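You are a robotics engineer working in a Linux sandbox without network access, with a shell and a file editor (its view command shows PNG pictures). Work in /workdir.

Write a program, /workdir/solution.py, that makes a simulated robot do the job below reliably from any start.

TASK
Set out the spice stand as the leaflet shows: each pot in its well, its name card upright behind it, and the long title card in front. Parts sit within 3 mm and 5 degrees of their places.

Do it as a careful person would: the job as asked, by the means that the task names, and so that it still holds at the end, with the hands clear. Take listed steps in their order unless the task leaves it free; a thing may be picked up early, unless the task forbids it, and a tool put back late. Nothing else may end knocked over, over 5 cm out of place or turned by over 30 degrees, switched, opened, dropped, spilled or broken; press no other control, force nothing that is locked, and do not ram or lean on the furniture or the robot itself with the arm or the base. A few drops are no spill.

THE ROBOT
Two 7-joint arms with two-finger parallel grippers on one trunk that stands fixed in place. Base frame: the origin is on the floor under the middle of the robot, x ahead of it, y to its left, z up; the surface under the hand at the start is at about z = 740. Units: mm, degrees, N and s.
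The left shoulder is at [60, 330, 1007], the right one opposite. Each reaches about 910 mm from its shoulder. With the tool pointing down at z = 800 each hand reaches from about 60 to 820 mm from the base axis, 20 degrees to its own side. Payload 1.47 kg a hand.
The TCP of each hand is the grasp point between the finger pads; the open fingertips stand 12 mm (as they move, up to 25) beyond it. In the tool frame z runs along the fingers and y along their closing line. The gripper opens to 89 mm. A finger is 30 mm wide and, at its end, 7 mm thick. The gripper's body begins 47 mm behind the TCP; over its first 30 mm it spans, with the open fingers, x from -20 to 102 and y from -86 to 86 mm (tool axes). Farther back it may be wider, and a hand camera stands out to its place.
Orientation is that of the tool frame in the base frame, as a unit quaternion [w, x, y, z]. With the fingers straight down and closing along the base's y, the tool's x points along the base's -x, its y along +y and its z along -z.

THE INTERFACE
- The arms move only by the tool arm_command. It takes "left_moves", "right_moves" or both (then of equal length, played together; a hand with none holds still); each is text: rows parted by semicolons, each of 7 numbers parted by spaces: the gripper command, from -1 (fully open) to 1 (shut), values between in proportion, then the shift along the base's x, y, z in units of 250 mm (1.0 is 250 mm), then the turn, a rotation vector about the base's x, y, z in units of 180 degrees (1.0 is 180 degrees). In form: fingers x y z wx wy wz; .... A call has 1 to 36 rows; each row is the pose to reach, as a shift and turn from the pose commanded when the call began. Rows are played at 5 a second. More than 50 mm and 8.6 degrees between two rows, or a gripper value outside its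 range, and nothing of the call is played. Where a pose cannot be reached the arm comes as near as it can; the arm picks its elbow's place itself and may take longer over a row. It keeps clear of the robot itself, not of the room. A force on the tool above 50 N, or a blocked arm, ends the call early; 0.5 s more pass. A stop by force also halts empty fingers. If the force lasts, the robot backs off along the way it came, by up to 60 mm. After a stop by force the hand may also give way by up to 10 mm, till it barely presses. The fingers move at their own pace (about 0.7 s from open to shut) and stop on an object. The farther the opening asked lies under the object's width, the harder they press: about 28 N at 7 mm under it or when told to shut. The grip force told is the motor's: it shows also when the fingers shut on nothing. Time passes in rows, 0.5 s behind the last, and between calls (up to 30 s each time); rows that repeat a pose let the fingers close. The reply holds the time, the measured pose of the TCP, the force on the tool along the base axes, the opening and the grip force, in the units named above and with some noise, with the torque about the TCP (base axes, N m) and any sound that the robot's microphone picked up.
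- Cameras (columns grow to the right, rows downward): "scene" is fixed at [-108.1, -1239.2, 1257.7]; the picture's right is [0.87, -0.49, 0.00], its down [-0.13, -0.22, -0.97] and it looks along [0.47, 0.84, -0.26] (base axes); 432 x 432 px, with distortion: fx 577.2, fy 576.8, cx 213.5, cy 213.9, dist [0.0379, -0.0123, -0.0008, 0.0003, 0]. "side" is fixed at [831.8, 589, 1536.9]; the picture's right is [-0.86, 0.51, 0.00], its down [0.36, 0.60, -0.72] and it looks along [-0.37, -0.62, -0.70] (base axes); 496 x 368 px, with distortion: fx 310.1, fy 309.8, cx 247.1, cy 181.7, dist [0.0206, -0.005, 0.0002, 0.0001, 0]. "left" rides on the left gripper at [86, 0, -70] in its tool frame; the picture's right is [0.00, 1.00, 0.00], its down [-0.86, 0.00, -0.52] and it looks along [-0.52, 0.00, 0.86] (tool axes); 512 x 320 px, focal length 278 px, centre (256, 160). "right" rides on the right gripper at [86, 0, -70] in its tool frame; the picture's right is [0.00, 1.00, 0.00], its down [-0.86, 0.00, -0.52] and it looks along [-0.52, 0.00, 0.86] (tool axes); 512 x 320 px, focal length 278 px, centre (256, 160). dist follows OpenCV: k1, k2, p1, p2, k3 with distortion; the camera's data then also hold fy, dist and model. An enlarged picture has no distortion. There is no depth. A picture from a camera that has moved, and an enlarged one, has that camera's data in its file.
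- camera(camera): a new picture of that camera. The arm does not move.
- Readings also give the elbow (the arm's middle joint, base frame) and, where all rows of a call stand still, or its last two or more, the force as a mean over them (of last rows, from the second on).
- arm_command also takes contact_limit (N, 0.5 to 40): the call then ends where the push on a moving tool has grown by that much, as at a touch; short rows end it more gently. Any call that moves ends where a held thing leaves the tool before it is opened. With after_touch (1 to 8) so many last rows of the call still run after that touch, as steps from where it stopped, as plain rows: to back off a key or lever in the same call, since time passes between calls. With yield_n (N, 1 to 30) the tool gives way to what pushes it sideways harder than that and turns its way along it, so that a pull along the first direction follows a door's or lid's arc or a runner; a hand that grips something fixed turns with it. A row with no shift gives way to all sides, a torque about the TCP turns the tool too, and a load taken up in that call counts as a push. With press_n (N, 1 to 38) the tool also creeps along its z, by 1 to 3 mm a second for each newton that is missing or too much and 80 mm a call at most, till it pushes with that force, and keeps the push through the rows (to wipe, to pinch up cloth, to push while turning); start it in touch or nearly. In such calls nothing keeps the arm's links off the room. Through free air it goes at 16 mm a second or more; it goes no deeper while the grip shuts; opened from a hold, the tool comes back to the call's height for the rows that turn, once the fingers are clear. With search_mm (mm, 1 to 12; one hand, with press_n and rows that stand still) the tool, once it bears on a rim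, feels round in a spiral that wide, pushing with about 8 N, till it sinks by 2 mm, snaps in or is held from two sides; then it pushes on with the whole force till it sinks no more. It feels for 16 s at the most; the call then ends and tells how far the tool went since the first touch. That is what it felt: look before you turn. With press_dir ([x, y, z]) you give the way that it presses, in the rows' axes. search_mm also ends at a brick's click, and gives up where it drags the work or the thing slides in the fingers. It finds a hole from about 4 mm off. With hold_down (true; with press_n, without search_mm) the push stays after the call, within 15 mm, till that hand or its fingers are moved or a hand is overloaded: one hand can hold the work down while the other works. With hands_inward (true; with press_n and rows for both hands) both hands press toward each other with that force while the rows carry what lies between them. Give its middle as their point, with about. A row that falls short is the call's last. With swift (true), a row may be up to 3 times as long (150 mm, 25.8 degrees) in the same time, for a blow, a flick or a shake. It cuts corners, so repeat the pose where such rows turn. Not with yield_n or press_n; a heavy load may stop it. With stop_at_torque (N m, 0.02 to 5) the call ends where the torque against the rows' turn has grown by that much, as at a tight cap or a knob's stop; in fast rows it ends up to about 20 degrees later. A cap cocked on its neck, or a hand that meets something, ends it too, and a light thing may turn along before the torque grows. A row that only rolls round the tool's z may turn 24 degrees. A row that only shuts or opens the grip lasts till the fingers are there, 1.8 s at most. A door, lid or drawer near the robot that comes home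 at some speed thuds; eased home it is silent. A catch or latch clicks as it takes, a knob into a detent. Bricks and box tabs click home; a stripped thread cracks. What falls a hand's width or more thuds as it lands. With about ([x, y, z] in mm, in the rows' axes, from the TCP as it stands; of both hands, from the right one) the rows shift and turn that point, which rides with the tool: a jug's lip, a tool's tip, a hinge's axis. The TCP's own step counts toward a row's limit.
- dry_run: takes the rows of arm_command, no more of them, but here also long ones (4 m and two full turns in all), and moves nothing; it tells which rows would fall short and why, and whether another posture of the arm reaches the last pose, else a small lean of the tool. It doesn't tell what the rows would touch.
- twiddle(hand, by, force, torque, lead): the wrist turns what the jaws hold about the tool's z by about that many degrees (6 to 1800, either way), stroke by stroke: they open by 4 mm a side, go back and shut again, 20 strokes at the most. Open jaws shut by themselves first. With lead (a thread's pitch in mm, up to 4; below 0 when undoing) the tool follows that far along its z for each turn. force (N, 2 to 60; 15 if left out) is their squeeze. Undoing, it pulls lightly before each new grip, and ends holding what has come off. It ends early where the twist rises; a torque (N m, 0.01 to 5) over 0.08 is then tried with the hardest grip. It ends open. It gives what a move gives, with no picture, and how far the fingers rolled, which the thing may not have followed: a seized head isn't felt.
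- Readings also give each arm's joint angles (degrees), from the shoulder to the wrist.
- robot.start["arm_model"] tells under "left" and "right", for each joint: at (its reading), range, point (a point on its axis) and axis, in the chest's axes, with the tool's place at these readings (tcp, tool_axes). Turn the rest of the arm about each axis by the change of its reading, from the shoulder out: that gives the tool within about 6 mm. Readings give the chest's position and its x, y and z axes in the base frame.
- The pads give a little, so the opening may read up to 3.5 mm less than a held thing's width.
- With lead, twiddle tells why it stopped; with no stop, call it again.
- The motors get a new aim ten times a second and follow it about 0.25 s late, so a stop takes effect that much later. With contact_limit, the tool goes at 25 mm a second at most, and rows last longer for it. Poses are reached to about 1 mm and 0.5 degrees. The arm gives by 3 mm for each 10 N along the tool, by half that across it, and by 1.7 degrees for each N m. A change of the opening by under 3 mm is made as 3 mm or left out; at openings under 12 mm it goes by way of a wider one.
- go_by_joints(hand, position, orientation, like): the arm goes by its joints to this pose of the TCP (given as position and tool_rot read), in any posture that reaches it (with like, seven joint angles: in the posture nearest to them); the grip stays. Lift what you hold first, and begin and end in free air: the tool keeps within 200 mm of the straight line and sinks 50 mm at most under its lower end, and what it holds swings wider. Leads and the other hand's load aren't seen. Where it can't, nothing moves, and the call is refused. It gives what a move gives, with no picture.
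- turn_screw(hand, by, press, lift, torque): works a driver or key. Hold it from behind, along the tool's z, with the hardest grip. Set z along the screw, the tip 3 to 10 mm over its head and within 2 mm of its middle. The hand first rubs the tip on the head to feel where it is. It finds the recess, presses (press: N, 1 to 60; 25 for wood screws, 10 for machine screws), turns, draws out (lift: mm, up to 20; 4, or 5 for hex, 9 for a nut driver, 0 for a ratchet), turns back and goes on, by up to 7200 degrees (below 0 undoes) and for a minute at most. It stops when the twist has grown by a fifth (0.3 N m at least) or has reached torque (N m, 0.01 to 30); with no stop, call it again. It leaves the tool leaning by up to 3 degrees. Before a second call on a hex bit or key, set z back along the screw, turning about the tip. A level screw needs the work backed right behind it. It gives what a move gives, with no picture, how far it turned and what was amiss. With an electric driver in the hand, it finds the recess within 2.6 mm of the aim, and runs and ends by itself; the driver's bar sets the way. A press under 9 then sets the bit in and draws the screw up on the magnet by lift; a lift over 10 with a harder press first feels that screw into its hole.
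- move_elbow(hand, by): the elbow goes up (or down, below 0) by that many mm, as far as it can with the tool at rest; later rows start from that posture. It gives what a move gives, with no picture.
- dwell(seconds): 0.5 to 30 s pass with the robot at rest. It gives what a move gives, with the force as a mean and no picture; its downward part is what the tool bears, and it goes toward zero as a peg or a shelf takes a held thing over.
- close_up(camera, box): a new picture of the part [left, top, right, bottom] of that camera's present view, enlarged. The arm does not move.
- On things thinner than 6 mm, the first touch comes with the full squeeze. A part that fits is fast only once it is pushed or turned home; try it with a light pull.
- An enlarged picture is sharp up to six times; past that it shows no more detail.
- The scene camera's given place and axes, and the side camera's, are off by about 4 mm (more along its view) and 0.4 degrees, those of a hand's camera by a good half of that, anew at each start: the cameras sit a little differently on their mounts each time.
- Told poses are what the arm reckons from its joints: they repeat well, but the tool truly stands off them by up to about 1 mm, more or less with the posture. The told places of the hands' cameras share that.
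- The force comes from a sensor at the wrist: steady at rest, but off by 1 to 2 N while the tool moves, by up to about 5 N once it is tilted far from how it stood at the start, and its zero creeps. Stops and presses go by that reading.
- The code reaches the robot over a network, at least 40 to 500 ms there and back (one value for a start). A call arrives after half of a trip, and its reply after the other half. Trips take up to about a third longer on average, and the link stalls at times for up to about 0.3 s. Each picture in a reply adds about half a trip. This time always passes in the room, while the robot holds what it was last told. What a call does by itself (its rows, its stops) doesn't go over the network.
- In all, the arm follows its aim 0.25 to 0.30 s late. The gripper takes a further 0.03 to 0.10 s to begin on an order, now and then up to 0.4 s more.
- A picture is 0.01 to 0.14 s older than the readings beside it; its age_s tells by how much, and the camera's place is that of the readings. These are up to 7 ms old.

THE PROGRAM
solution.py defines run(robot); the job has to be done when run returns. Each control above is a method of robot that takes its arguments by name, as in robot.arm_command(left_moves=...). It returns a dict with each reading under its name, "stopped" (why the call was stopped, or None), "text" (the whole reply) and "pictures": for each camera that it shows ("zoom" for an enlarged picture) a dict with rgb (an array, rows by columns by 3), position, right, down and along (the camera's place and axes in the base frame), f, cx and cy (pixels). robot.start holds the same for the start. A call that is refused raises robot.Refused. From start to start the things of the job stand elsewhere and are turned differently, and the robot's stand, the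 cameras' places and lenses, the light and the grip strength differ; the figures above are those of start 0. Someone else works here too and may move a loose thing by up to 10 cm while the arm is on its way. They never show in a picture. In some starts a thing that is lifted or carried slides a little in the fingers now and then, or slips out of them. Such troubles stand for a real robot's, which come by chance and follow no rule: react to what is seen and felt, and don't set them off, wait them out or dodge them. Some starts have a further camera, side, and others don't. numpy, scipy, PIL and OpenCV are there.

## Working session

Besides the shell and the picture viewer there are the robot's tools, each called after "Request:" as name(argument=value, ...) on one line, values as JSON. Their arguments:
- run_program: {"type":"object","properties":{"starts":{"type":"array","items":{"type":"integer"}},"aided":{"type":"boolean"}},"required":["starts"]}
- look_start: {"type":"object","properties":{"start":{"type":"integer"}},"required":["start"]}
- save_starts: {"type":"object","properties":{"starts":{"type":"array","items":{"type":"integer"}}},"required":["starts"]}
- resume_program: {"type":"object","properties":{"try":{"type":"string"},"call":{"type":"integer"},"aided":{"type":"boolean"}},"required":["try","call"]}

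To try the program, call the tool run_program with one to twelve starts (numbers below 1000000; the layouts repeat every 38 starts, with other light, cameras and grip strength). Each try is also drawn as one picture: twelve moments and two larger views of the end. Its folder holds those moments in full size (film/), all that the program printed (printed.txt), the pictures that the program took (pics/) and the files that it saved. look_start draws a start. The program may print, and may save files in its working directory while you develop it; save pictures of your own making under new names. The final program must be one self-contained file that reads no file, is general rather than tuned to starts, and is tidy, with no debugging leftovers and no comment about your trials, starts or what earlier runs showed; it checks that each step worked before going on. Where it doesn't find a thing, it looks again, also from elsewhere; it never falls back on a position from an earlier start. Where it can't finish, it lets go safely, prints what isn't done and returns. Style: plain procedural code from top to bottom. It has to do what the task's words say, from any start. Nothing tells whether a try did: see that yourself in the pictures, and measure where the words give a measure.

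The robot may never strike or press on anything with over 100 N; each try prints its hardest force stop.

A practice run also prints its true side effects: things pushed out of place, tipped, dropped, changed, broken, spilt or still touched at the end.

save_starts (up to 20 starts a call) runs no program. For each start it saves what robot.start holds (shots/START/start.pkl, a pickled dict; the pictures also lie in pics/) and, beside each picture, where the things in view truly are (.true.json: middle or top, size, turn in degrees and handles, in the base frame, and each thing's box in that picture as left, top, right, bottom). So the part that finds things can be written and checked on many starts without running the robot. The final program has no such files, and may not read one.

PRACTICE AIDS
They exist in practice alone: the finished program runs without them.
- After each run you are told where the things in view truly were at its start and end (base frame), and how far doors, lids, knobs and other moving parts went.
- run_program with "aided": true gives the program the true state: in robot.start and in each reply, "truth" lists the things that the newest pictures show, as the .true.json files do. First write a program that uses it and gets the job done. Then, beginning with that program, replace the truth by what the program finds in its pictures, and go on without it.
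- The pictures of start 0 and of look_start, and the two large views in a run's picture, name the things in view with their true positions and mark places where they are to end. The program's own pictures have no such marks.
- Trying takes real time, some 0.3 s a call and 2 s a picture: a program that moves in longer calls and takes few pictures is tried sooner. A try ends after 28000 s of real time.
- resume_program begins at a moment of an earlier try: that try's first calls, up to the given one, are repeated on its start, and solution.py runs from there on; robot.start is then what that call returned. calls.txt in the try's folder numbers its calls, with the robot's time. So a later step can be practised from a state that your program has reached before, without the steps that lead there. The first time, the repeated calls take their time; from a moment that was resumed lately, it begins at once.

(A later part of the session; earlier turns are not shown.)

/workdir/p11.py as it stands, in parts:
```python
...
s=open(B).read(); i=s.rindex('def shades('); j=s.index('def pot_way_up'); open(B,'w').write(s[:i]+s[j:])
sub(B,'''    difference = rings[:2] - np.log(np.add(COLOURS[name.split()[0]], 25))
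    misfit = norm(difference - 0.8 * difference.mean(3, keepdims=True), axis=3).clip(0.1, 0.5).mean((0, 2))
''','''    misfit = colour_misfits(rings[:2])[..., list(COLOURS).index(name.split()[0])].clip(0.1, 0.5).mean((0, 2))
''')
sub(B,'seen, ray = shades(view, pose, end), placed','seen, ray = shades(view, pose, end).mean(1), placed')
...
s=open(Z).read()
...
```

Request:
run_program(starts=[400,401,402,403,404,405,406,407,408,409,410,411])

```text
start 400: the program ran to its end; ended at 614 s after 302 calls; force stops 0; side effects: none; picture: runs/064_start400/film.png
truly, at the start (base frame, mm): spice stand middle [686.0, 74.0, 768.0], turned 87.0 degrees; paprika pot middle [666.0, 278.0, 771.0], turned -84.0 degrees; paprika name card middle [766.0, -290.0, 785.0], turned -83.0 degrees; turmeric pot middle [577.0, 351.0, 771.0], turned -84.0 degrees; turmeric name card middle [748.0, -147.0, 785.0], turned -83.0 degrees; oregano pot middle [745.0, 287.0, 771.0], turned -84.0 degrees; oregano name card middle [668.0, -157.0, 785.0], turned -83.0 degrees; salt pot middle [664.0, 347.0, 771.0], turned -151.0 degrees; salt name card middle [686.0, -300.0, 785.0], turned -83.0 degrees; pepper pot middle [586.0, 269.0, 771.0], turned -84.0 degrees; pepper name card middle [757.0, -219.0, 785.0], turned -83.0 degrees; sumac pot middle [736.0, 368.0, 771.0], turned -84.0 degrees; sumac name card middle [677.0, -229.0, 785.0], turned -83.0 degrees; long title card middle [598.0, -239.0, 771.0], turned -83.0 degrees; blue lead middle [606.0, -610.0, 743.0]; yellow lead middle [606.0, -760.0, 743.0]
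truly, at the end (base frame, mm): spice stand middle [584.0, 76.0, 768.0], turned 85.0 degrees; paprika pot middle [621.0, -1.0, 776.0], turned -109.0 degrees; paprika name card middle [582.0, 3.0, 790.0], turned 85.0 degrees; turmeric pot middle [627.0, 72.0, 776.0], turned -109.0 degrees; turmeric name card middle [588.0, 76.0, 790.0], turned 85.0 degrees; oregano pot middle [633.0, 147.0, 776.0], turned -88.0 degrees; oregano name card middle [594.0, 149.0, 790.0], turned 85.0 degrees; salt pot middle [536.0, 6.0, 802.0], turned 174.0 degrees; salt name card middle [497.0, 9.0, 816.0], turned 86.0 degrees; pepper pot middle [543.0, 80.0, 802.0], turned -98.0 degrees; pepper name card middle [504.0, 83.0, 816.0], turned 85.0 degrees; sumac pot middle [549.0, 153.0, 802.0], turned -109.0 degrees; sumac name card middle [510.0, 157.0, 816.0], turned 85.0 degrees; long title card middle [671.0, 68.0, 765.0], turned 85.0 degrees; red lead middle [606.0, -460.0, 743.0]; blue lead middle [606.0, -610.0, 743.0]
Trouble: the stand is not where it was.
The spice stand is set out.

start 401: the program ran to its end; ended at 635 s after 295 calls; force stops 0; side effects: none; picture: runs/064_start401/film.png
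truly, at the start (base frame, mm): spice stand middle [667.0, 71.0, 768.0], turned -87.0 degrees; paprika pot middle [693.0, 276.0, 771.0], turned -91.0 degrees; paprika name card middle [753.0, -259.0, 785.0], turned -88.0 degrees; turmeric pot middle [615.0, 360.0, 771.0], turned -91.0 degrees; turmeric name card middle [747.0, -115.0, 785.0], turned -88.0 degrees; oregano pot middle [773.0, 275.0, 771.0], turned -91.0 degrees; oregano name card middle [667.0, -118.0, 785.0], turned -88.0 degrees; salt pot middle [695.0, 358.0, 771.0], turned -91.0 degrees; salt name card middle [673.0, -262.0, 785.0], turned -88.0 degrees; pepper pot middle [595.0, 287.0, 771.0], turned 94.0 degrees; pepper name card middle [750.0, -187.0, 785.0], turned -88.0 degrees; sumac pot middle [775.0, 357.0, 771.0], turned -91.0 degrees; sumac name card middle [670.0, -190.0, 785.0], turned -88.0 degrees; long title card middle [590.0, -193.0, 771.0], turned -88.0 degrees; blue lead middle [606.0, -610.0, 743.0]; yellow lead middle [606.0, -760.0, 743.0]
truly, at the end (base frame, mm): spice stand middle [630.0, 71.0, 768.0], turned -87.0 degrees; paprika pot middle [582.0, 142.0, 776.0], turned -107.0 degrees; paprika name card middle [622.0, 144.0, 790.0], turned -87.0 degrees; turmeric pot middle [586.0, 68.0, 776.0], turned -118.0 degrees; turmeric name card middle [626.0, 70.0, 790.0], turned -87.0 degrees; oregano pot middle [590.0, -5.0, 776.0], turned -109.0 degrees; oregano name card middle [630.0, -2.0, 790.0], turned -87.0 degrees; salt pot middle [667.0, 146.0, 802.0], turned -106.0 degrees; salt name card middle [706.0, 148.0, 816.0], turned -87.0 degrees; pepper pot middle [671.0, 73.0, 802.0], turned 77.0 degrees; pepper name card middle [711.0, 75.0, 816.0], turned -87.0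 degrees; sumac pot middle [675.0, 0.0, 802.0], turned -120.0 degrees; sumac name card middle [715.0, 3.0, 816.0], turned -87.0 degrees; long title card middle [543.0, 67.0, 765.0], turned -87.0 degrees; red lead middle [606.0, -460.0, 743.0]; blue lead middle [606.0, -610.0, 743.0]
The spice stand is set out.

start 402: the program ran to its end; ended at 542 s after 287 calls; force stops 0; side effects: none; picture: runs/064_start402/film.png
truly, at the start (base frame, mm): spice stand middle [626.0, 109.0, 768.0], turned -88.0 degrees; paprika pot middle [624.0, 326.0, 771.0], turned -102.0 degrees; paprika name card middle [719.0, -206.0, 785.0], turned -87.0 degrees; turmeric pot middle [563.0, 423.0, 771.0], turned -102.0 degrees; turmeric name card middle [713.0, -62.0, 785.0], turned -87.0 degrees; oregano pot middle [702.0, 309.0, 771.0], turned -102.0 degrees; oregano name card middle [633.0, -65.0, 785.0], turned -87.0 degrees; salt pot middle [657.0, 397.0, 771.0], turned 159.0 degrees; salt name card middle [639.0, -209.0, 785.0], turned -87.0 degrees; pepper pot middle [546.0, 342.0, 771.0], turned -102.0 degrees; pepper name card middle [716.0, -134.0, 785.0], turned -87.0 degrees; sumac pot middle [719.0, 389.0, 771.0], turned -102.0 degrees; sumac name card middle [636.0, -137.0, 785.0], turned -87.0 degrees; long title card middle [556.0, -141.0, 771.0], turned -87.0 degrees; grey pot board middle [632.0, 366.0, 746.0], turned -102.0 degrees; blue lead middle [556.0, -560.0, 743.0]
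truly, at the end (base frame, mm): spice stand middle [590.0, 106.0, 768.0], turned -89.0 degrees; paprika pot middle [546.0, 179.0, 776.0], turned -120.0 degrees; paprika name card middle [585.0, 180.0, 790.0], turned -89.0 degrees; turmeric pot middle [547.0, 105.0, 776.0], turned -141.0 degrees; turmeric name card middle [586.0, 106.0, 790.0], turned -89.0 degrees; oregano pot middle [549.0, 31.0, 776.0], turned -111.0 degrees; oregano name card middle [588.0, 32.0, 790.0], turned -89.0 degrees; salt pot middle [631.0, 181.0, 802.0], turned 169.0 degrees; salt name card middle [670.0, 181.0, 816.0], turned -89.0 degrees; pepper pot middle [632.0, 106.0, 802.0], turned -121.0 degrees; pepper name card middle [672.0, 107.0, 816.0], turned -89.0 degrees; sumac pot middle [633.0, 32.0, 802.0], turned -131.0 degrees; sumac name card middle [672.0, 34.0, 816.0], turned -89.0 degrees; long title card middle [503.0, 104.0, 765.0], turned -89.0 degrees; red lead middle [556.0, -410.0, 743.0]; blue lead middle [556.0, -560.0, 743.0]
The spice stand is set out.

start 403: the program ran to its end; ended at 558 s after 290 calls; force stops 0; side effects: none; picture: runs/064_start403/film.png
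truly, at the start (base frame, mm): spice stand middle [670.0, -40.0, 768.0], turned -89.0 degrees; paprika pot middle [673.0, 170.0, 771.0], turned -94.0 degrees; paprika name card middle [763.0, -371.0, 785.0], turned -81.0 degrees; turmeric pot middle [599.0, 257.0, 771.0], turned -94.0 degrees; turmeric name card middle [740.0, -229.0, 785.0], turned -81.0 degrees; oregano pot middle [753.0, 165.0, 771.0], turned -94.0 degrees; oregano name card middle [661.0, -242.0, 785.0], turned -81.0 degrees; salt pot middle [678.0, 252.0, 771.0], turned -94.0 degrees; salt name card middle [684.0, -384.0, 785.0], turned -81.0 degrees; pepper pot middle [605.0, 155.0, 771.0], turned 109.0 degrees; pepper name card middle [752.0, -300.0, 785.0], turned -81.0 degrees; sumac pot middle [758.0, 247.0, 771.0], turned -94.0 degrees; sumac name card middle [673.0, -313.0, 785.0], turned -81.0 degrees; long title card middle [594.0, -325.0, 771.0], turned -81.0 degrees; red lead middle [606.0, -560.0, 743.0]; blue lead middle [606.0, -710.0, 743.0]
truly, at the end (base frame, mm): spice stand middle [628.0, -38.0, 768.0], turned -89.0 degrees; paprika pot middle [583.0, 35.0, 776.0], turned -95.0 degrees; paprika name card middle [622.0, 35.0, 790.0], turned -89.0 degrees; turmeric pot middle [584.0, -39.0, 776.0], turned -123.0 degrees; turmeric name card middle [624.0, -39.0, 790.0], turned -89.0 degrees; oregano pot middle [585.0, -112.0, 776.0], turned -85.0 degrees; oregano name card middle [625.0, -111.0, 790.0], turned -89.0 degrees; salt pot middle [668.0, 36.0, 802.0], turned -110.0 degrees; salt name card middle [707.0, 36.0, 816.0], turned -89.0 degrees; pepper pot middle [669.0, -38.0, 802.0], turned 91.0 degrees; pepper name card middle [708.0, -36.0, 816.0], turned -89.0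 degrees; sumac pot middle [670.0, -111.0, 802.0], turned -144.0 degrees; sumac name card middle [710.0, -110.0, 816.0], turned -89.0 degrees; long title card middle [541.0, -40.0, 765.0], turned -89.0 degrees; red lead middle [606.0, -560.0, 743.0]; red plug middle [715.0, -523.0, 747.0], turned -90.0 degrees
The spice stand is set out.

start 404: the program ran to its end; ended at 543 s after 274 calls; force stops 0; side effects: none; picture: runs/064_start404/film.png
truly, at the start (base frame, mm): spice stand middle [616.0, 3.0, 768.0], turned -92.0 degrees; paprika pot middle [608.0, 225.0, 771.0], turned -106.0 degrees; paprika name card middle [700.0, -344.0, 785.0], turned -87.0 degrees; turmeric pot middle [553.0, 325.0, 771.0], turned -106.0 degrees; turmeric name card middle [693.0, -200.0, 785.0], turned -87.0 degrees; oregano pot middle [685.0, 204.0, 771.0], turned -106.0 degrees; oregano name card middle [613.0, -204.0, 785.0], turned -87.0 degrees; salt pot middle [630.0, 304.0, 771.0], turned -106.0 degrees; salt name card middle [620.0, -348.0, 785.0], turned -87.0 degrees; pepper pot middle [542.0, 234.0, 771.0], turned -91.0 degrees; pepper name card middle [697.0, -272.0, 785.0], turned -87.0 degrees; sumac pot middle [707.0, 283.0, 771.0], turned -106.0 degrees; sumac name card middle [617.0, -276.0, 785.0], turned -87.0 degrees; long title card middle [537.0, -280.0, 771.0], turned -87.0 degrees; blue lead middle [556.0, -660.0, 743.0]; yellow lead middle [556.0, -810.0, 743.0]
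truly, at the end (base frame, mm): spice stand middle [616.0, 3.0, 768.0], turned -92.0 degrees; paprika pot middle [576.0, 78.0, 776.0], turned -127.0 degrees; paprika name card middle [614.0, 76.0, 790.0], turned -92.0 degrees; turmeric pot middle [574.0, 4.0, 776.0], turned -137.0 degrees; turmeric name card middle [613.0, 3.0, 790.0], turned -91.0 degrees; oregano pot middle [571.0, -70.0, 776.0], turned -137.0 degrees; oregano name card middle [610.0, -71.0, 790.0], turned -91.0 degrees; salt pot middle [661.0, 76.0, 802.0], turned -127.0 degrees; salt name card middle [699.0, 74.0, 816.0], turned -92.0 degrees; pepper pot middle [658.0, 1.0, 802.0], turned -93.0 degrees; pepper name card middle [697.0, 1.0, 816.0], turned -92.0 degrees; sumac pot middle [656.0, -72.0, 802.0], turned -158.0 degrees; sumac name card middle [696.0, -73.0, 816.0], turned -92.0 degrees; long title card middle [530.0, 6.0, 765.0], turned -92.0 degrees; red lead middle [556.0, -510.0, 743.0]; red plug middle [665.0, -473.0, 747.0], turned -90.0 degrees
The spice stand is set out.

start 405: the program ran to its end; ended at 589 s after 323 calls; force stops 0; side effects: none; picture: runs/064_start405/film.png
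truly, at the start (base frame, mm): spice stand middle [677.0, -25.0, 768.0], turned -92.0 degrees; paprika pot middle [679.0, 158.0, 771.0], turned -90.0 degrees; paprika name card middle [771.0, -360.0, 785.0], turned -83.0 degrees; turmeric pot middle [604.0, 260.0, 771.0], turned 175.0 degrees; turmeric name card middle [752.0, -217.0, 785.0], turned -83.0 degrees; oregano pot middle [759.0, 158.0, 771.0], turned -90.0 degrees; oregano name card middle [673.0, -227.0, 785.0], turned -83.0 degrees; salt pot middle [679.0, 240.0, 771.0], turned -90.0 degrees; salt name card middle [692.0, -370.0, 785.0], turned -83.0 degrees; pepper pot middle [599.0, 157.0, 771.0], turned -90.0 degrees; pepper name card middle [762.0, -288.0, 785.0], turned -83.0 degrees; sumac pot middle [759.0, 240.0, 771.0], turned -90.0 degrees; sumac name card middle [682.0, -299.0, 785.0], turned -83.0 degrees; long title card middle [603.0, -309.0, 771.0], turned -83.0 degrees; grey pot board middle [679.0, 199.0, 746.0], turned -90.0 degrees; red lead middle [606.0, -560.0, 743.0]
truly, at the end (base frame, mm): spice stand middle [643.0, -26.0, 768.0], turned -93.0 degrees; paprika pot middle [602.0, 50.0, 776.0], turned -101.0 degrees; paprika name card middle [641.0, 47.0, 790.0], turned -92.0 degrees; turmeric pot middle [599.0, -24.0, 776.0], turned 143.0 degrees; turmeric name card middle [638.0, -25.0, 790.0], turned -93.0 degrees; oregano pot middle [595.0, -97.0, 776.0], turned -94.0 degrees; oregano name card middle [635.0, -98.0, 790.0], turned -93.0 degrees; salt pot middle [687.0, 46.0, 802.0], turned -110.0 degrees; salt name card middle [726.0, 43.0, 816.0], turned -92.0 degrees; pepper pot middle [683.0, -28.0, 802.0], turned -101.0 degrees; pepper name card middle [723.0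, -30.0, 816.0], turned -93.0 degrees; sumac pot middle [680.0, -101.0, 802.0], turned -133.0 degrees; sumac name card middle [720.0, -102.0, 816.0], turned -93.0 degrees; long title card middle [556.0, -22.0, 765.0], turned -93.0 degrees; red lead middle [606.0, -560.0, 743.0]; red plug middle [715.0, -523.0, 747.0], turned -90.0 degrees
The spice stand is set out.

start 406: the program ran to its end; ended at 517 s after 283 calls; force stops 0; side effects: none; picture: runs/064_start406/film.png
truly, at the start (base frame, mm): spice stand middle [629.0, 68.0, 768.0], turned -90.0 degrees; paprika pot middle [636.0, 245.0, 771.0], turned 110.0 degrees; paprika name card middle [715.0, -255.0, 785.0], turned -81.0 degrees; turmeric pot middle [572.0, 349.0, 771.0], turned -90.0 degrees; turmeric name card middle [692.0, -112.0, 785.0], turned -81.0 degrees; oregano pot middle [743.0, 254.0, 771.0], turned 7.0 degrees; oregano name card middle [613.0, -125.0, 785.0], turned -81.0 degrees; salt pot middle [652.0, 349.0, 771.0], turned -90.0 degrees; salt name card middle [636.0, -267.0, 785.0], turned -81.0 degrees; pepper pot middle [572.0, 267.0, 771.0], turned -90.0 degrees; pepper name card middle [704.0, -184.0, 785.0], turned -81.0 degrees; sumac pot middle [732.0, 349.0, 771.0], turned -90.0 degrees; sumac name card middle [625.0, -196.0, 785.0], turned -81.0 degrees; long title card middle [546.0, -209.0, 771.0], turned -81.0 degrees; blue lead middle [556.0, -610.0, 743.0]; yellow lead middle [556.0, -760.0, 743.0]
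truly, at the end (base frame, mm): spice stand middle [593.0, 65.0, 768.0], turned -90.0 degrees; paprika pot middle [550.0, 139.0, 776.0], turned 100.0 degrees; paprika name card middle [590.0, 139.0, 790.0], turned -90.0 degrees; turmeric pot middle [550.0, 65.0, 776.0], turned -120.0 degrees; turmeric name card middle [589.0, 65.0, 790.0], turned -90.0 degrees; oregano pot middle [550.0, -9.0, 776.0], turned -23.0 degrees; oregano name card middle [589.0, -8.0, 790.0], turned -90.0 degrees; salt pot middle [635.0, 139.0, 802.0], turned -110.0 degrees; salt name card middle [674.0, 139.0, 816.0], turned -90.0 degrees; pepper pot middle [635.0, 65.0, 802.0], turned -80.0 degrees; pepper name card middle [674.0, 66.0, 816.0], turned -90.0 degrees; sumac pot middle [635.0, -9.0, 802.0], turned -120.0 degrees; sumac name card middle [674.0, -9.0, 816.0], turned -90.0 degrees; long title card middle [506.0, 65.0, 765.0], turned -90.0 degrees; red lead middle [556.0, -460.0, 743.0]; red plug middle [665.0, -498.0, 747.0], turned -90.0 degrees
The spice stand is set out.

start 407: the program ran to its end; ended at 505 s after 267 calls; force stops 0; side effects: none; picture: runs/064_start407/film.png
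truly, at the start (base frame, mm): spice stand middle [631.0, 12.0, 768.0], turned -97.0 degrees; paprika pot middle [607.0, 207.0, 771.0], turned -91.0 degrees; paprika name card middle [705.0, -334.0, 785.0], turned -86.0 degrees; turmeric pot middle [536.0, 285.0, 771.0], turned 83.0 degrees; turmeric name card middle [694.0, -190.0, 785.0], turned -86.0 degrees; oregano pot middle [688.0, 218.0, 771.0], turned -179.0 degrees; oregano name card middle [615.0, -196.0, 785.0], turned -86.0 degrees; salt pot middle [609.0, 289.0, 771.0], turned -91.0 degrees; salt name card middle [625.0, -340.0, 785.0], turned -86.0 degrees; pepper pot middle [527.0, 209.0, 771.0], turned -91.0 degrees; pepper name card middle [700.0, -262.0, 785.0], turned -86.0 degrees; sumac pot middle [689.0, 287.0, 771.0], turned -91.0 degrees; sumac name card middle [620.0, -268.0, 785.0], turned -86.0 degrees; long title card middle [540.0, -273.0, 771.0], turned -86.0 degrees; grey card board middle [620.0, -268.0, 752.0], turned -86.0 degrees; red plug middle [665.0, -473.0, 747.0], turned -90.0 degrees
truly, at the end (base frame, mm): spice stand middle [631.0, 12.0, 768.0], turned -97.0 degrees; paprika pot middle [598.0, 91.0, 776.0], turned -109.0 degrees; paprika name card middle [637.0, 86.0, 790.0], turned -97.0 degrees; turmeric pot middle [588.0, 18.0, 776.0], turned 66.0 degrees; turmeric name card middle [627.0, 12.0, 790.0], turned -97.0 degrees; oregano pot middle [578.0, -56.0, 776.0], turned 154.0 degrees; oregano name card middle [617.0, -61.0, 790.0], turned -98.0 degrees; salt pot middle [682.0, 80.0, 802.0], turned -109.0 degrees; salt name card middle [721.0, 75.0, 816.0], turned -98.0 degrees; pepper pot middle [672.0, 6.0, 802.0], turned -96.0 degrees; pepper name card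 middle [711.0, 1.0, 816.0], turned -98.0 degrees; sumac pot middle [662.0, -67.0, 802.0], turned -150.0 degrees; sumac name card middle [702.0, -72.0, 816.0], turned -97.0 degrees; long title card middle [544.0, 23.0, 765.0], turned -98.0 degrees; red lead middle [556.0, -510.0, 743.0]; red plug middle [665.0, -473.0, 747.0], turned -90.0 degrees
The spice stand is set out.

start 408: the program ran to its end; ended at 555 s after 289 calls; force stops 0; side effects: none; picture: runs/064_start408/film.png
truly, at the start (base frame, mm): spice stand middle [666.0, 56.0, 768.0], turned -86.0 degrees; paprika pot middle [689.0, 249.0, 771.0], turned -35.0 degrees; paprika name card middle [733.0, -274.0, 785.0], turned -93.0 degrees; turmeric pot middle [587.0, 333.0, 771.0], turned -81.0 degrees; turmeric name card middle [740.0, -130.0, 785.0], turned -93.0 degrees; oregano pot middle [758.0, 278.0, 771.0], turned -81.0 degrees; oregano name card middle [660.0, -127.0, 785.0], turned -93.0 degrees; salt pot middle [666.0, 346.0, 771.0], turned -81.0 degrees; salt name card middle [653.0, -271.0, 785.0], turned -93.0 degrees; pepper pot middle [600.0, 252.0, 771.0], turned -81.0 degrees; pepper name card middle [737.0, -202.0, 785.0], turned -93.0 degrees; sumac pot middle [745.0, 359.0, 771.0], turned -81.0 degrees; sumac name card middle [657.0, -199.0, 785.0], turned -93.0 degrees; long title card middle [577.0, -195.0, 771.0], turned -93.0 degrees; blue lead middle [606.0, -610.0, 743.0]; red lead middle [606.0, -460.0, 743.0]
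truly, at the end (base frame, mm): spice stand middle [631.0, 53.0, 768.0], turned -86.0 degrees; paprika pot middle [582.0, 123.0, 776.0], turned -38.0 degrees; paprika name card middle [621.0, 126.0, 790.0], turned -86.0 degrees; turmeric pot middle [587.0, 50.0, 776.0], turned -117.0 degrees; turmeric name card middle [627.0, 53.0, 790.0], turned -86.0 degrees; oregano pot middle [593.0, -23.0, 776.0], turned -105.0 degrees; oregano name card middle [632.0, -20.0, 790.0], turned -86.0 degrees; salt pot middle [667.0, 129.0, 802.0], turned -104.0 degrees; salt name card middle [706.0, 132.0, 816.0], turned -86.0 degrees; pepper pot middle [672.0, 56.0, 802.0], turned -96.0 degrees; pepper name card middle [711.0, 59.0, 816.0], turned -86.0 degrees; sumac pot middle [678.0, -17.0, 802.0], turned -118.0 degrees; sumac name card middle [717.0, -13.0, 816.0], turned -86.0 degrees; long title card middle [544.0, 47.0, 765.0], turned -86.0 degrees; red lead middle [606.0, -460.0, 743.0]; blue lead middle [606.0, -610.0, 743.0]
The spice stand is set out.

start 409: the program ran to its end; ended at 533 s after 276 calls; force stops 0; side effects: none; picture: runs/064_start409/film.png
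truly, at the start (base frame, mm): spice stand middle [640.0, 19.0, 768.0], turned -87.0 degrees; paprika pot middle [643.0, 200.0, 771.0], turned -90.0 degrees; paprika name card middle [708.0, -332.0, 785.0], turned -97.0 degrees; turmeric pot middle [563.0, 282.0, 771.0], turned -90.0 degrees; turmeric name card middle [725.0, -189.0, 785.0], turned -97.0 degrees; oregano pot middle [723.0, 200.0, 771.0], turned -90.0 degrees; oregano name card middle [645.0, -179.0, 785.0], turned -97.0 degrees; salt pot middle [643.0, 282.0, 771.0], turned -90.0 degrees; salt name card middle [629.0, -322.0, 785.0], turned -97.0 degrees; pepper pot middle [563.0, 200.0, 771.0], turned -90.0 degrees; pepper name card middle [717.0, -260.0, 785.0], turned -97.0 degrees; sumac pot middle [723.0, 282.0, 771.0], turned -90.0 degrees; sumac name card middle [637.0, -251.0, 785.0], turned -97.0 degrees; long title card middle [558.0, -242.0, 771.0], turned -97.0 degrees; blue lead middle [556.0, -660.0, 743.0]; yellow lead middle [556.0, -810.0, 743.0]
truly, at the end (base frame, mm): spice stand middle [578.0, -3.0, 768.0], turned -87.0 degrees; paprika pot middle [532.0, 68.0, 776.0], turned -107.0 degrees; paprika name card middle [571.0, 70.0, 790.0], turned -87.0 degrees; turmeric pot middle [535.0, -5.0, 776.0], turned -119.0 degrees; turmeric name card middle [574.0, -4.0, 790.0], turned -87.0 degrees; oregano pot middle [539.0, -79.0, 776.0], turned -117.0 degrees; oregano name card middle [577.0, -78.0, 790.0], turned -87.0 degrees; salt pot middle [617.0, 73.0, 802.0], turned -108.0 degrees; salt name card middle [656.0, 74.0, 816.0], turned -87.0 degrees; pepper pot middle [620.0, -2.0, 802.0], turned -97.0 degrees; pepper name card middle [659.0, 1.0, 816.0], turned -87.0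 degrees; sumac pot middle [623.0, -75.0, 802.0], turned -118.0 degrees; sumac name card middle [662.0, -73.0, 816.0], turned -87.0 degrees; long title card middle [492.0, -7.0, 765.0], turned -87.0 degrees; red lead middle [556.0, -510.0, 743.0]; red plug middle [665.0, -473.0, 747.0], turned -90.0 degrees
Trouble: the stand is not where it was.
The spice stand is set out.

start 410: the program ran to its end; ended at 533 s after 276 calls; force stops 0; side effects: none; picture: runs/064_start410/film.png
truly, at the start (base frame, mm): spice stand middle [666.0, -27.0, 768.0], turned -97.0 degrees; paprika pot middle [665.0, 178.0, 771.0], turned -88.0 degrees; paprika name card middle [735.0, -357.0, 785.0], turned -91.0 degrees; turmeric pot middle [582.0, 257.0, 771.0], turned -88.0 degrees; turmeric name card middle [737.0, -213.0, 785.0], turned -91.0 degrees; oregano pot middle [745.0, 182.0, 771.0], turned -88.0 degrees; oregano name card middle [657.0, -212.0, 785.0], turned -91.0 degrees; salt pot middle [648.0, 260.0, 771.0], turned 127.0 degrees; salt name card middle [655.0, -356.0, 785.0], turned -91.0 degrees; pepper pot middle [579.0, 189.0, 771.0], turned 114.0 degrees; pepper name card middle [736.0, -285.0, 785.0], turned -91.0 degrees; sumac pot middle [742.0, 264.0, 771.0], turned -88.0 degrees; sumac name card middle [656.0, -284.0, 785.0], turned -91.0 degrees; long title card middle [576.0, -283.0, 771.0], turned -91.0 degrees; red lead middle [606.0, -560.0, 743.0]; blue lead middle [606.0, -710.0, 743.0]
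truly, at the end (base frame, mm): spice stand middle [629.0, -23.0, 768.0], turned -97.0 degrees; paprika pot middle [595.0, 55.0, 776.0], turned -94.0 degrees; paprika name card middle [634.0, 50.0, 790.0], turned -97.0 degrees; turmeric pot middle [587.0, -19.0, 776.0], turned -114.0 degrees; turmeric name card middle [626.0, -23.0, 790.0], turned -97.0 degrees; oregano pot middle [578.0, -92.0, 776.0], turned -104.0 degrees; oregano name card middle [616.0, -97.0, 790.0], turned -97.0 degrees; salt pot middle [680.0, 45.0, 802.0], turned 121.0 degrees; salt name card middle [719.0, 40.0, 816.0], turned -97.0 degrees; pepper pot middle [671.0, -29.0, 802.0], turned 87.0 degrees; pepper name card middle [710.0, -33.0, 816.0], turned -97.0 degrees; sumac pot middle [662.0, -102.0, 802.0], turned -144.0 degrees; sumac name card middle [701.0, -107.0, 816.0], turned -97.0 degrees; long title card middle [543.0, -13.0, 765.0], turned -97.0 degrees; red lead middle [606.0, -560.0, 743.0]; red plug middle [715.0, -523.0, 747.0], turned -90.0 degrees
The spice stand is set out.

start 411: the program ran to its end; ended at 557 s after 304 calls; force stops 0; side effects: none; picture: runs/064_start411/film.png
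truly, at the start (base frame, mm): spice stand middle [685.0, -76.0, 768.0], turned -92.0 degrees; paprika pot middle [682.0, 118.0, 771.0], turned -89.0 degrees; paprika name card middle [737.0, -429.0, 785.0], turned -101.0 degrees; turmeric pot middle [600.0, 198.0, 771.0], turned -89.0 degrees; turmeric name card middle [765.0, -287.0, 785.0], turned -101.0 degrees; oregano pot middle [762.0, 119.0, 771.0], turned -89.0 degrees; oregano name card middle [687.0, -272.0, 785.0], turned -101.0 degrees; salt pot middle [680.0, 200.0, 771.0], turned -89.0 degrees; salt name card middle [658.0, -413.0, 785.0], turned -101.0 degrees; pepper pot middle [602.0, 116.0, 771.0], turned -89.0 degrees; pepper name card middle [751.0, -358.0, 785.0], turned -101.0 degrees; sumac pot middle [751.0, 190.0, 771.0], turned 47.0 degrees; sumac name card middle [673.0, -342.0, 785.0], turned -101.0 degrees; long title card middle [594.0, -326.0, 771.0], turned -101.0 degrees; grey card board middle [673.0, -342.0, 752.0], turned -101.0 degrees
truly, at the end (base frame, mm): spice stand middle [651.0, -72.0, 768.0], turned -91.0 degrees; paprika pot middle [609.0, 2.0, 776.0], turned -96.0 degrees; paprika name card middle [648.0, 1.0, 790.0], turned -91.0 degrees; turmeric pot middle [607.0, -71.0, 776.0], turned -110.0 degrees; turmeric name card middle [647.0, -72.0, 790.0], turned -91.0 degrees; oregano pot middle [605.0, -144.0, 776.0], turned -104.0 degrees; oregano name card middle [645.0, -145.0, 790.0], turned -91.0 degrees; salt pot middle [694.0, 0.0, 802.0], turned -97.0 degrees; salt name card middle [733.0, -1.0, 816.0], turned -91.0 degrees; pepper pot middle [692.0, -73.0, 802.0], turned -110.0 degrees; pepper name card middle [732.0, -74.0, 816.0], turned -91.0 degrees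; sumac pot middle [690.0, -147.0, 802.0], turned -6.0 degrees; sumac name card middle [730.0, -147.0, 816.0], turned -91.0 degrees; long title card middle [564.0, -70.0, 765.0], turned -92.0 degrees; red lead middle [606.0, -610.0, 743.0]; grey card board middle [672.0, -342.0, 752.0], turned -101.0 degrees
The spice stand is set out.
```

```bash
cd /workdir && cat > judge2.py <<'EOF'
"""rows: start; stand x y yaw; then paprika, turmeric, oregano, salt, pepper, sumac (pot x y z, card x y z yaw); title x y z yaw"""
import sys, numpy as np
Q=[]
for x,back in ((-74,0),(0,0),(74,0),(-74,1),(0,1),(74,1)):
    Q+=[(x,42 if back else -43,802 if back else 776),(x,81 if back else -4,816 if back else 790)]
Q.append((0,-87,765))
for l in sys.stdin:
    f=[[float(v) for v in p.split()] for p in l.split(';')]
    (n,),s,P=f[0],f[1],f[2:]; assert len(P)==13
    a=np.radians(s[2]); R=np.array([[np.cos(a),-np.sin(a)],[np.sin(a),np.cos(a)]])
    e=[np.linalg.norm(np.r_[(np.array(p[:2])-s[:2])@R-q[:2],p[2]-q[2]]) for p,q in zip(P,Q)]
    print(int(n),'worst %.1f mm'%max(e),'card turn %.0f deg'%max(abs((p[3]-s[2]+180)%360-180) for p in P if len(p)>3))
EOF
python3 judge2.py <<'EOF'
400;584 76 85;621 -1 776;582 3 790 85;627 72 776;588 76 790 85;633 147 776;594 149 790 85;536 6 802;497 9 816 86;543 80 802;504 83 816 85;549 153 802;510 157 816 85;671 68 765 85
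401;630 71 -87;582 142 776;622 144 790 -87;586 68 776;626 70 790 -87;590 -5 776;630 -2 790 -87;667 146 802;706 148 816 -87;671 73 802;711 75 816 -87;675 0 802;715 3 816 -87;543 67 765 -87
402;590 106 -89;546 179 776;585 180 790 -89;547 105 776;586 106 790 -89;549 31 776;588 32 790 -89;631 181 802;670 181 816 -89;632 106 802;672 107 816 -89;633 32 802;672 34 816 -89;503 104 765 -89
403;628 -38 -89;583 35 776;622 35 790 -89;584 -39 776;624 -39 790 -89;585 -112 776;625 -111 790 -89;668 36 802;707 36 816 -89;669 -38 802;708 -36 816 -89;670 -111 802;710 -110 816 -89;541 -40 765 -89
404;616 3 -92;576 78 776;614 76 790 -92;574 4 776;613 3 790 -91;571 -70 776;610 -71 790 -91;661 76 802;699 74 816 -92;658 1 802;697 1 816 -92;656 -72 802;696 -73 816 -92;530 6 765 -92
405;643 -26 -93;602 50 776;641 47 790 -92;599 -24 776;638 -25 790 -93;595 -97 776;635 -98 790 -93;687 46 802;726 43 816 -92;683 -28 802;723 -30 816 -93;680 -101 802;720 -102 816 -93;556 -22 765 -93
406;593 65 -90;550 139 776;590 139 790 -90;550 65 776;589 65 790 -90;550 -9 776;589 -8 790 -90;635 139 802;674 139 816 -90;635 65 802;674 66 816 -90;635 -9 802;674 -9 816 -90;506 65 765 -90
407;631 12 -97;598 91 776;637 86 790 -97;588 18 776;627 12 790 -97;578 -56 776;617 -61 790 -98;682 80 802;721 75 816 -98;672 6 802;711 1 816 -98;662 -67 802;702 -72 816 -97;544 23 765 -98
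408;631 53 -86;582 123 776;621 126 790 -86;587 50 776;627 53 790 -86;593 -23 776;632 -20 790 -86;667 129 802;706 132 816 -86;672 56 802;711 59 816 -86;678 -17 802;717 -13 816 -86;544 47 765 -86
409;578 -3 -87;532 68 776;571 70 790 -87;535 -5 776;574 -4 790 -87;539 -79 776;577 -78 790 -87;617 73 802;656 74 816 -87;620 -2 802;659 1 816 -87;623 -75 802;662 -73 816 -87;492 -7 765 -87
410;629 -23 -97;595 55 776;634 50 790 -97;587 -19 776;626 -23 790 -97;578 -92 776;616 -97 790 -97;680 45 802;719 40 816 -97;671 -29 802;710 -33 816 -97;662 -102 802;701 -107 816 -97;543 -13 765 -97
411;651 -72 -91;609 2 776;648 1 790 -91;607 -71 776;647 -72 790 -91;605 -144 776;645 -145 790 -91;694 0 802;733 -1 816 -91;692 -73 802;732 -74 816 -91;690 -147 802;730 -147 816 -91;564 -70 765 -92
EOF
ls runs/064_start400/pics | tail -3
```

```text
400 worst 1.2 mm card turn 1 deg
401 worst 1.7 mm card turn 0 deg
402 worst 1.1 mm card turn 0 deg
403 worst 1.6 mm card turn 0 deg
404 worst 1.8 mm card turn 1 deg
405 worst 2.2 mm card turn 1 deg
406 worst 1.0 mm card turn 0 deg
407 worst 1.7 mm card turn 1 deg
408 worst 2.2 mm card turn 0 deg
409 worst 1.5 mm card turn 0 deg
410 worst 1.4 mm card turn 0 deg
411 worst 2.1 mm card turn 1 deg
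342_right.png
344_right.json
344_right.png
```

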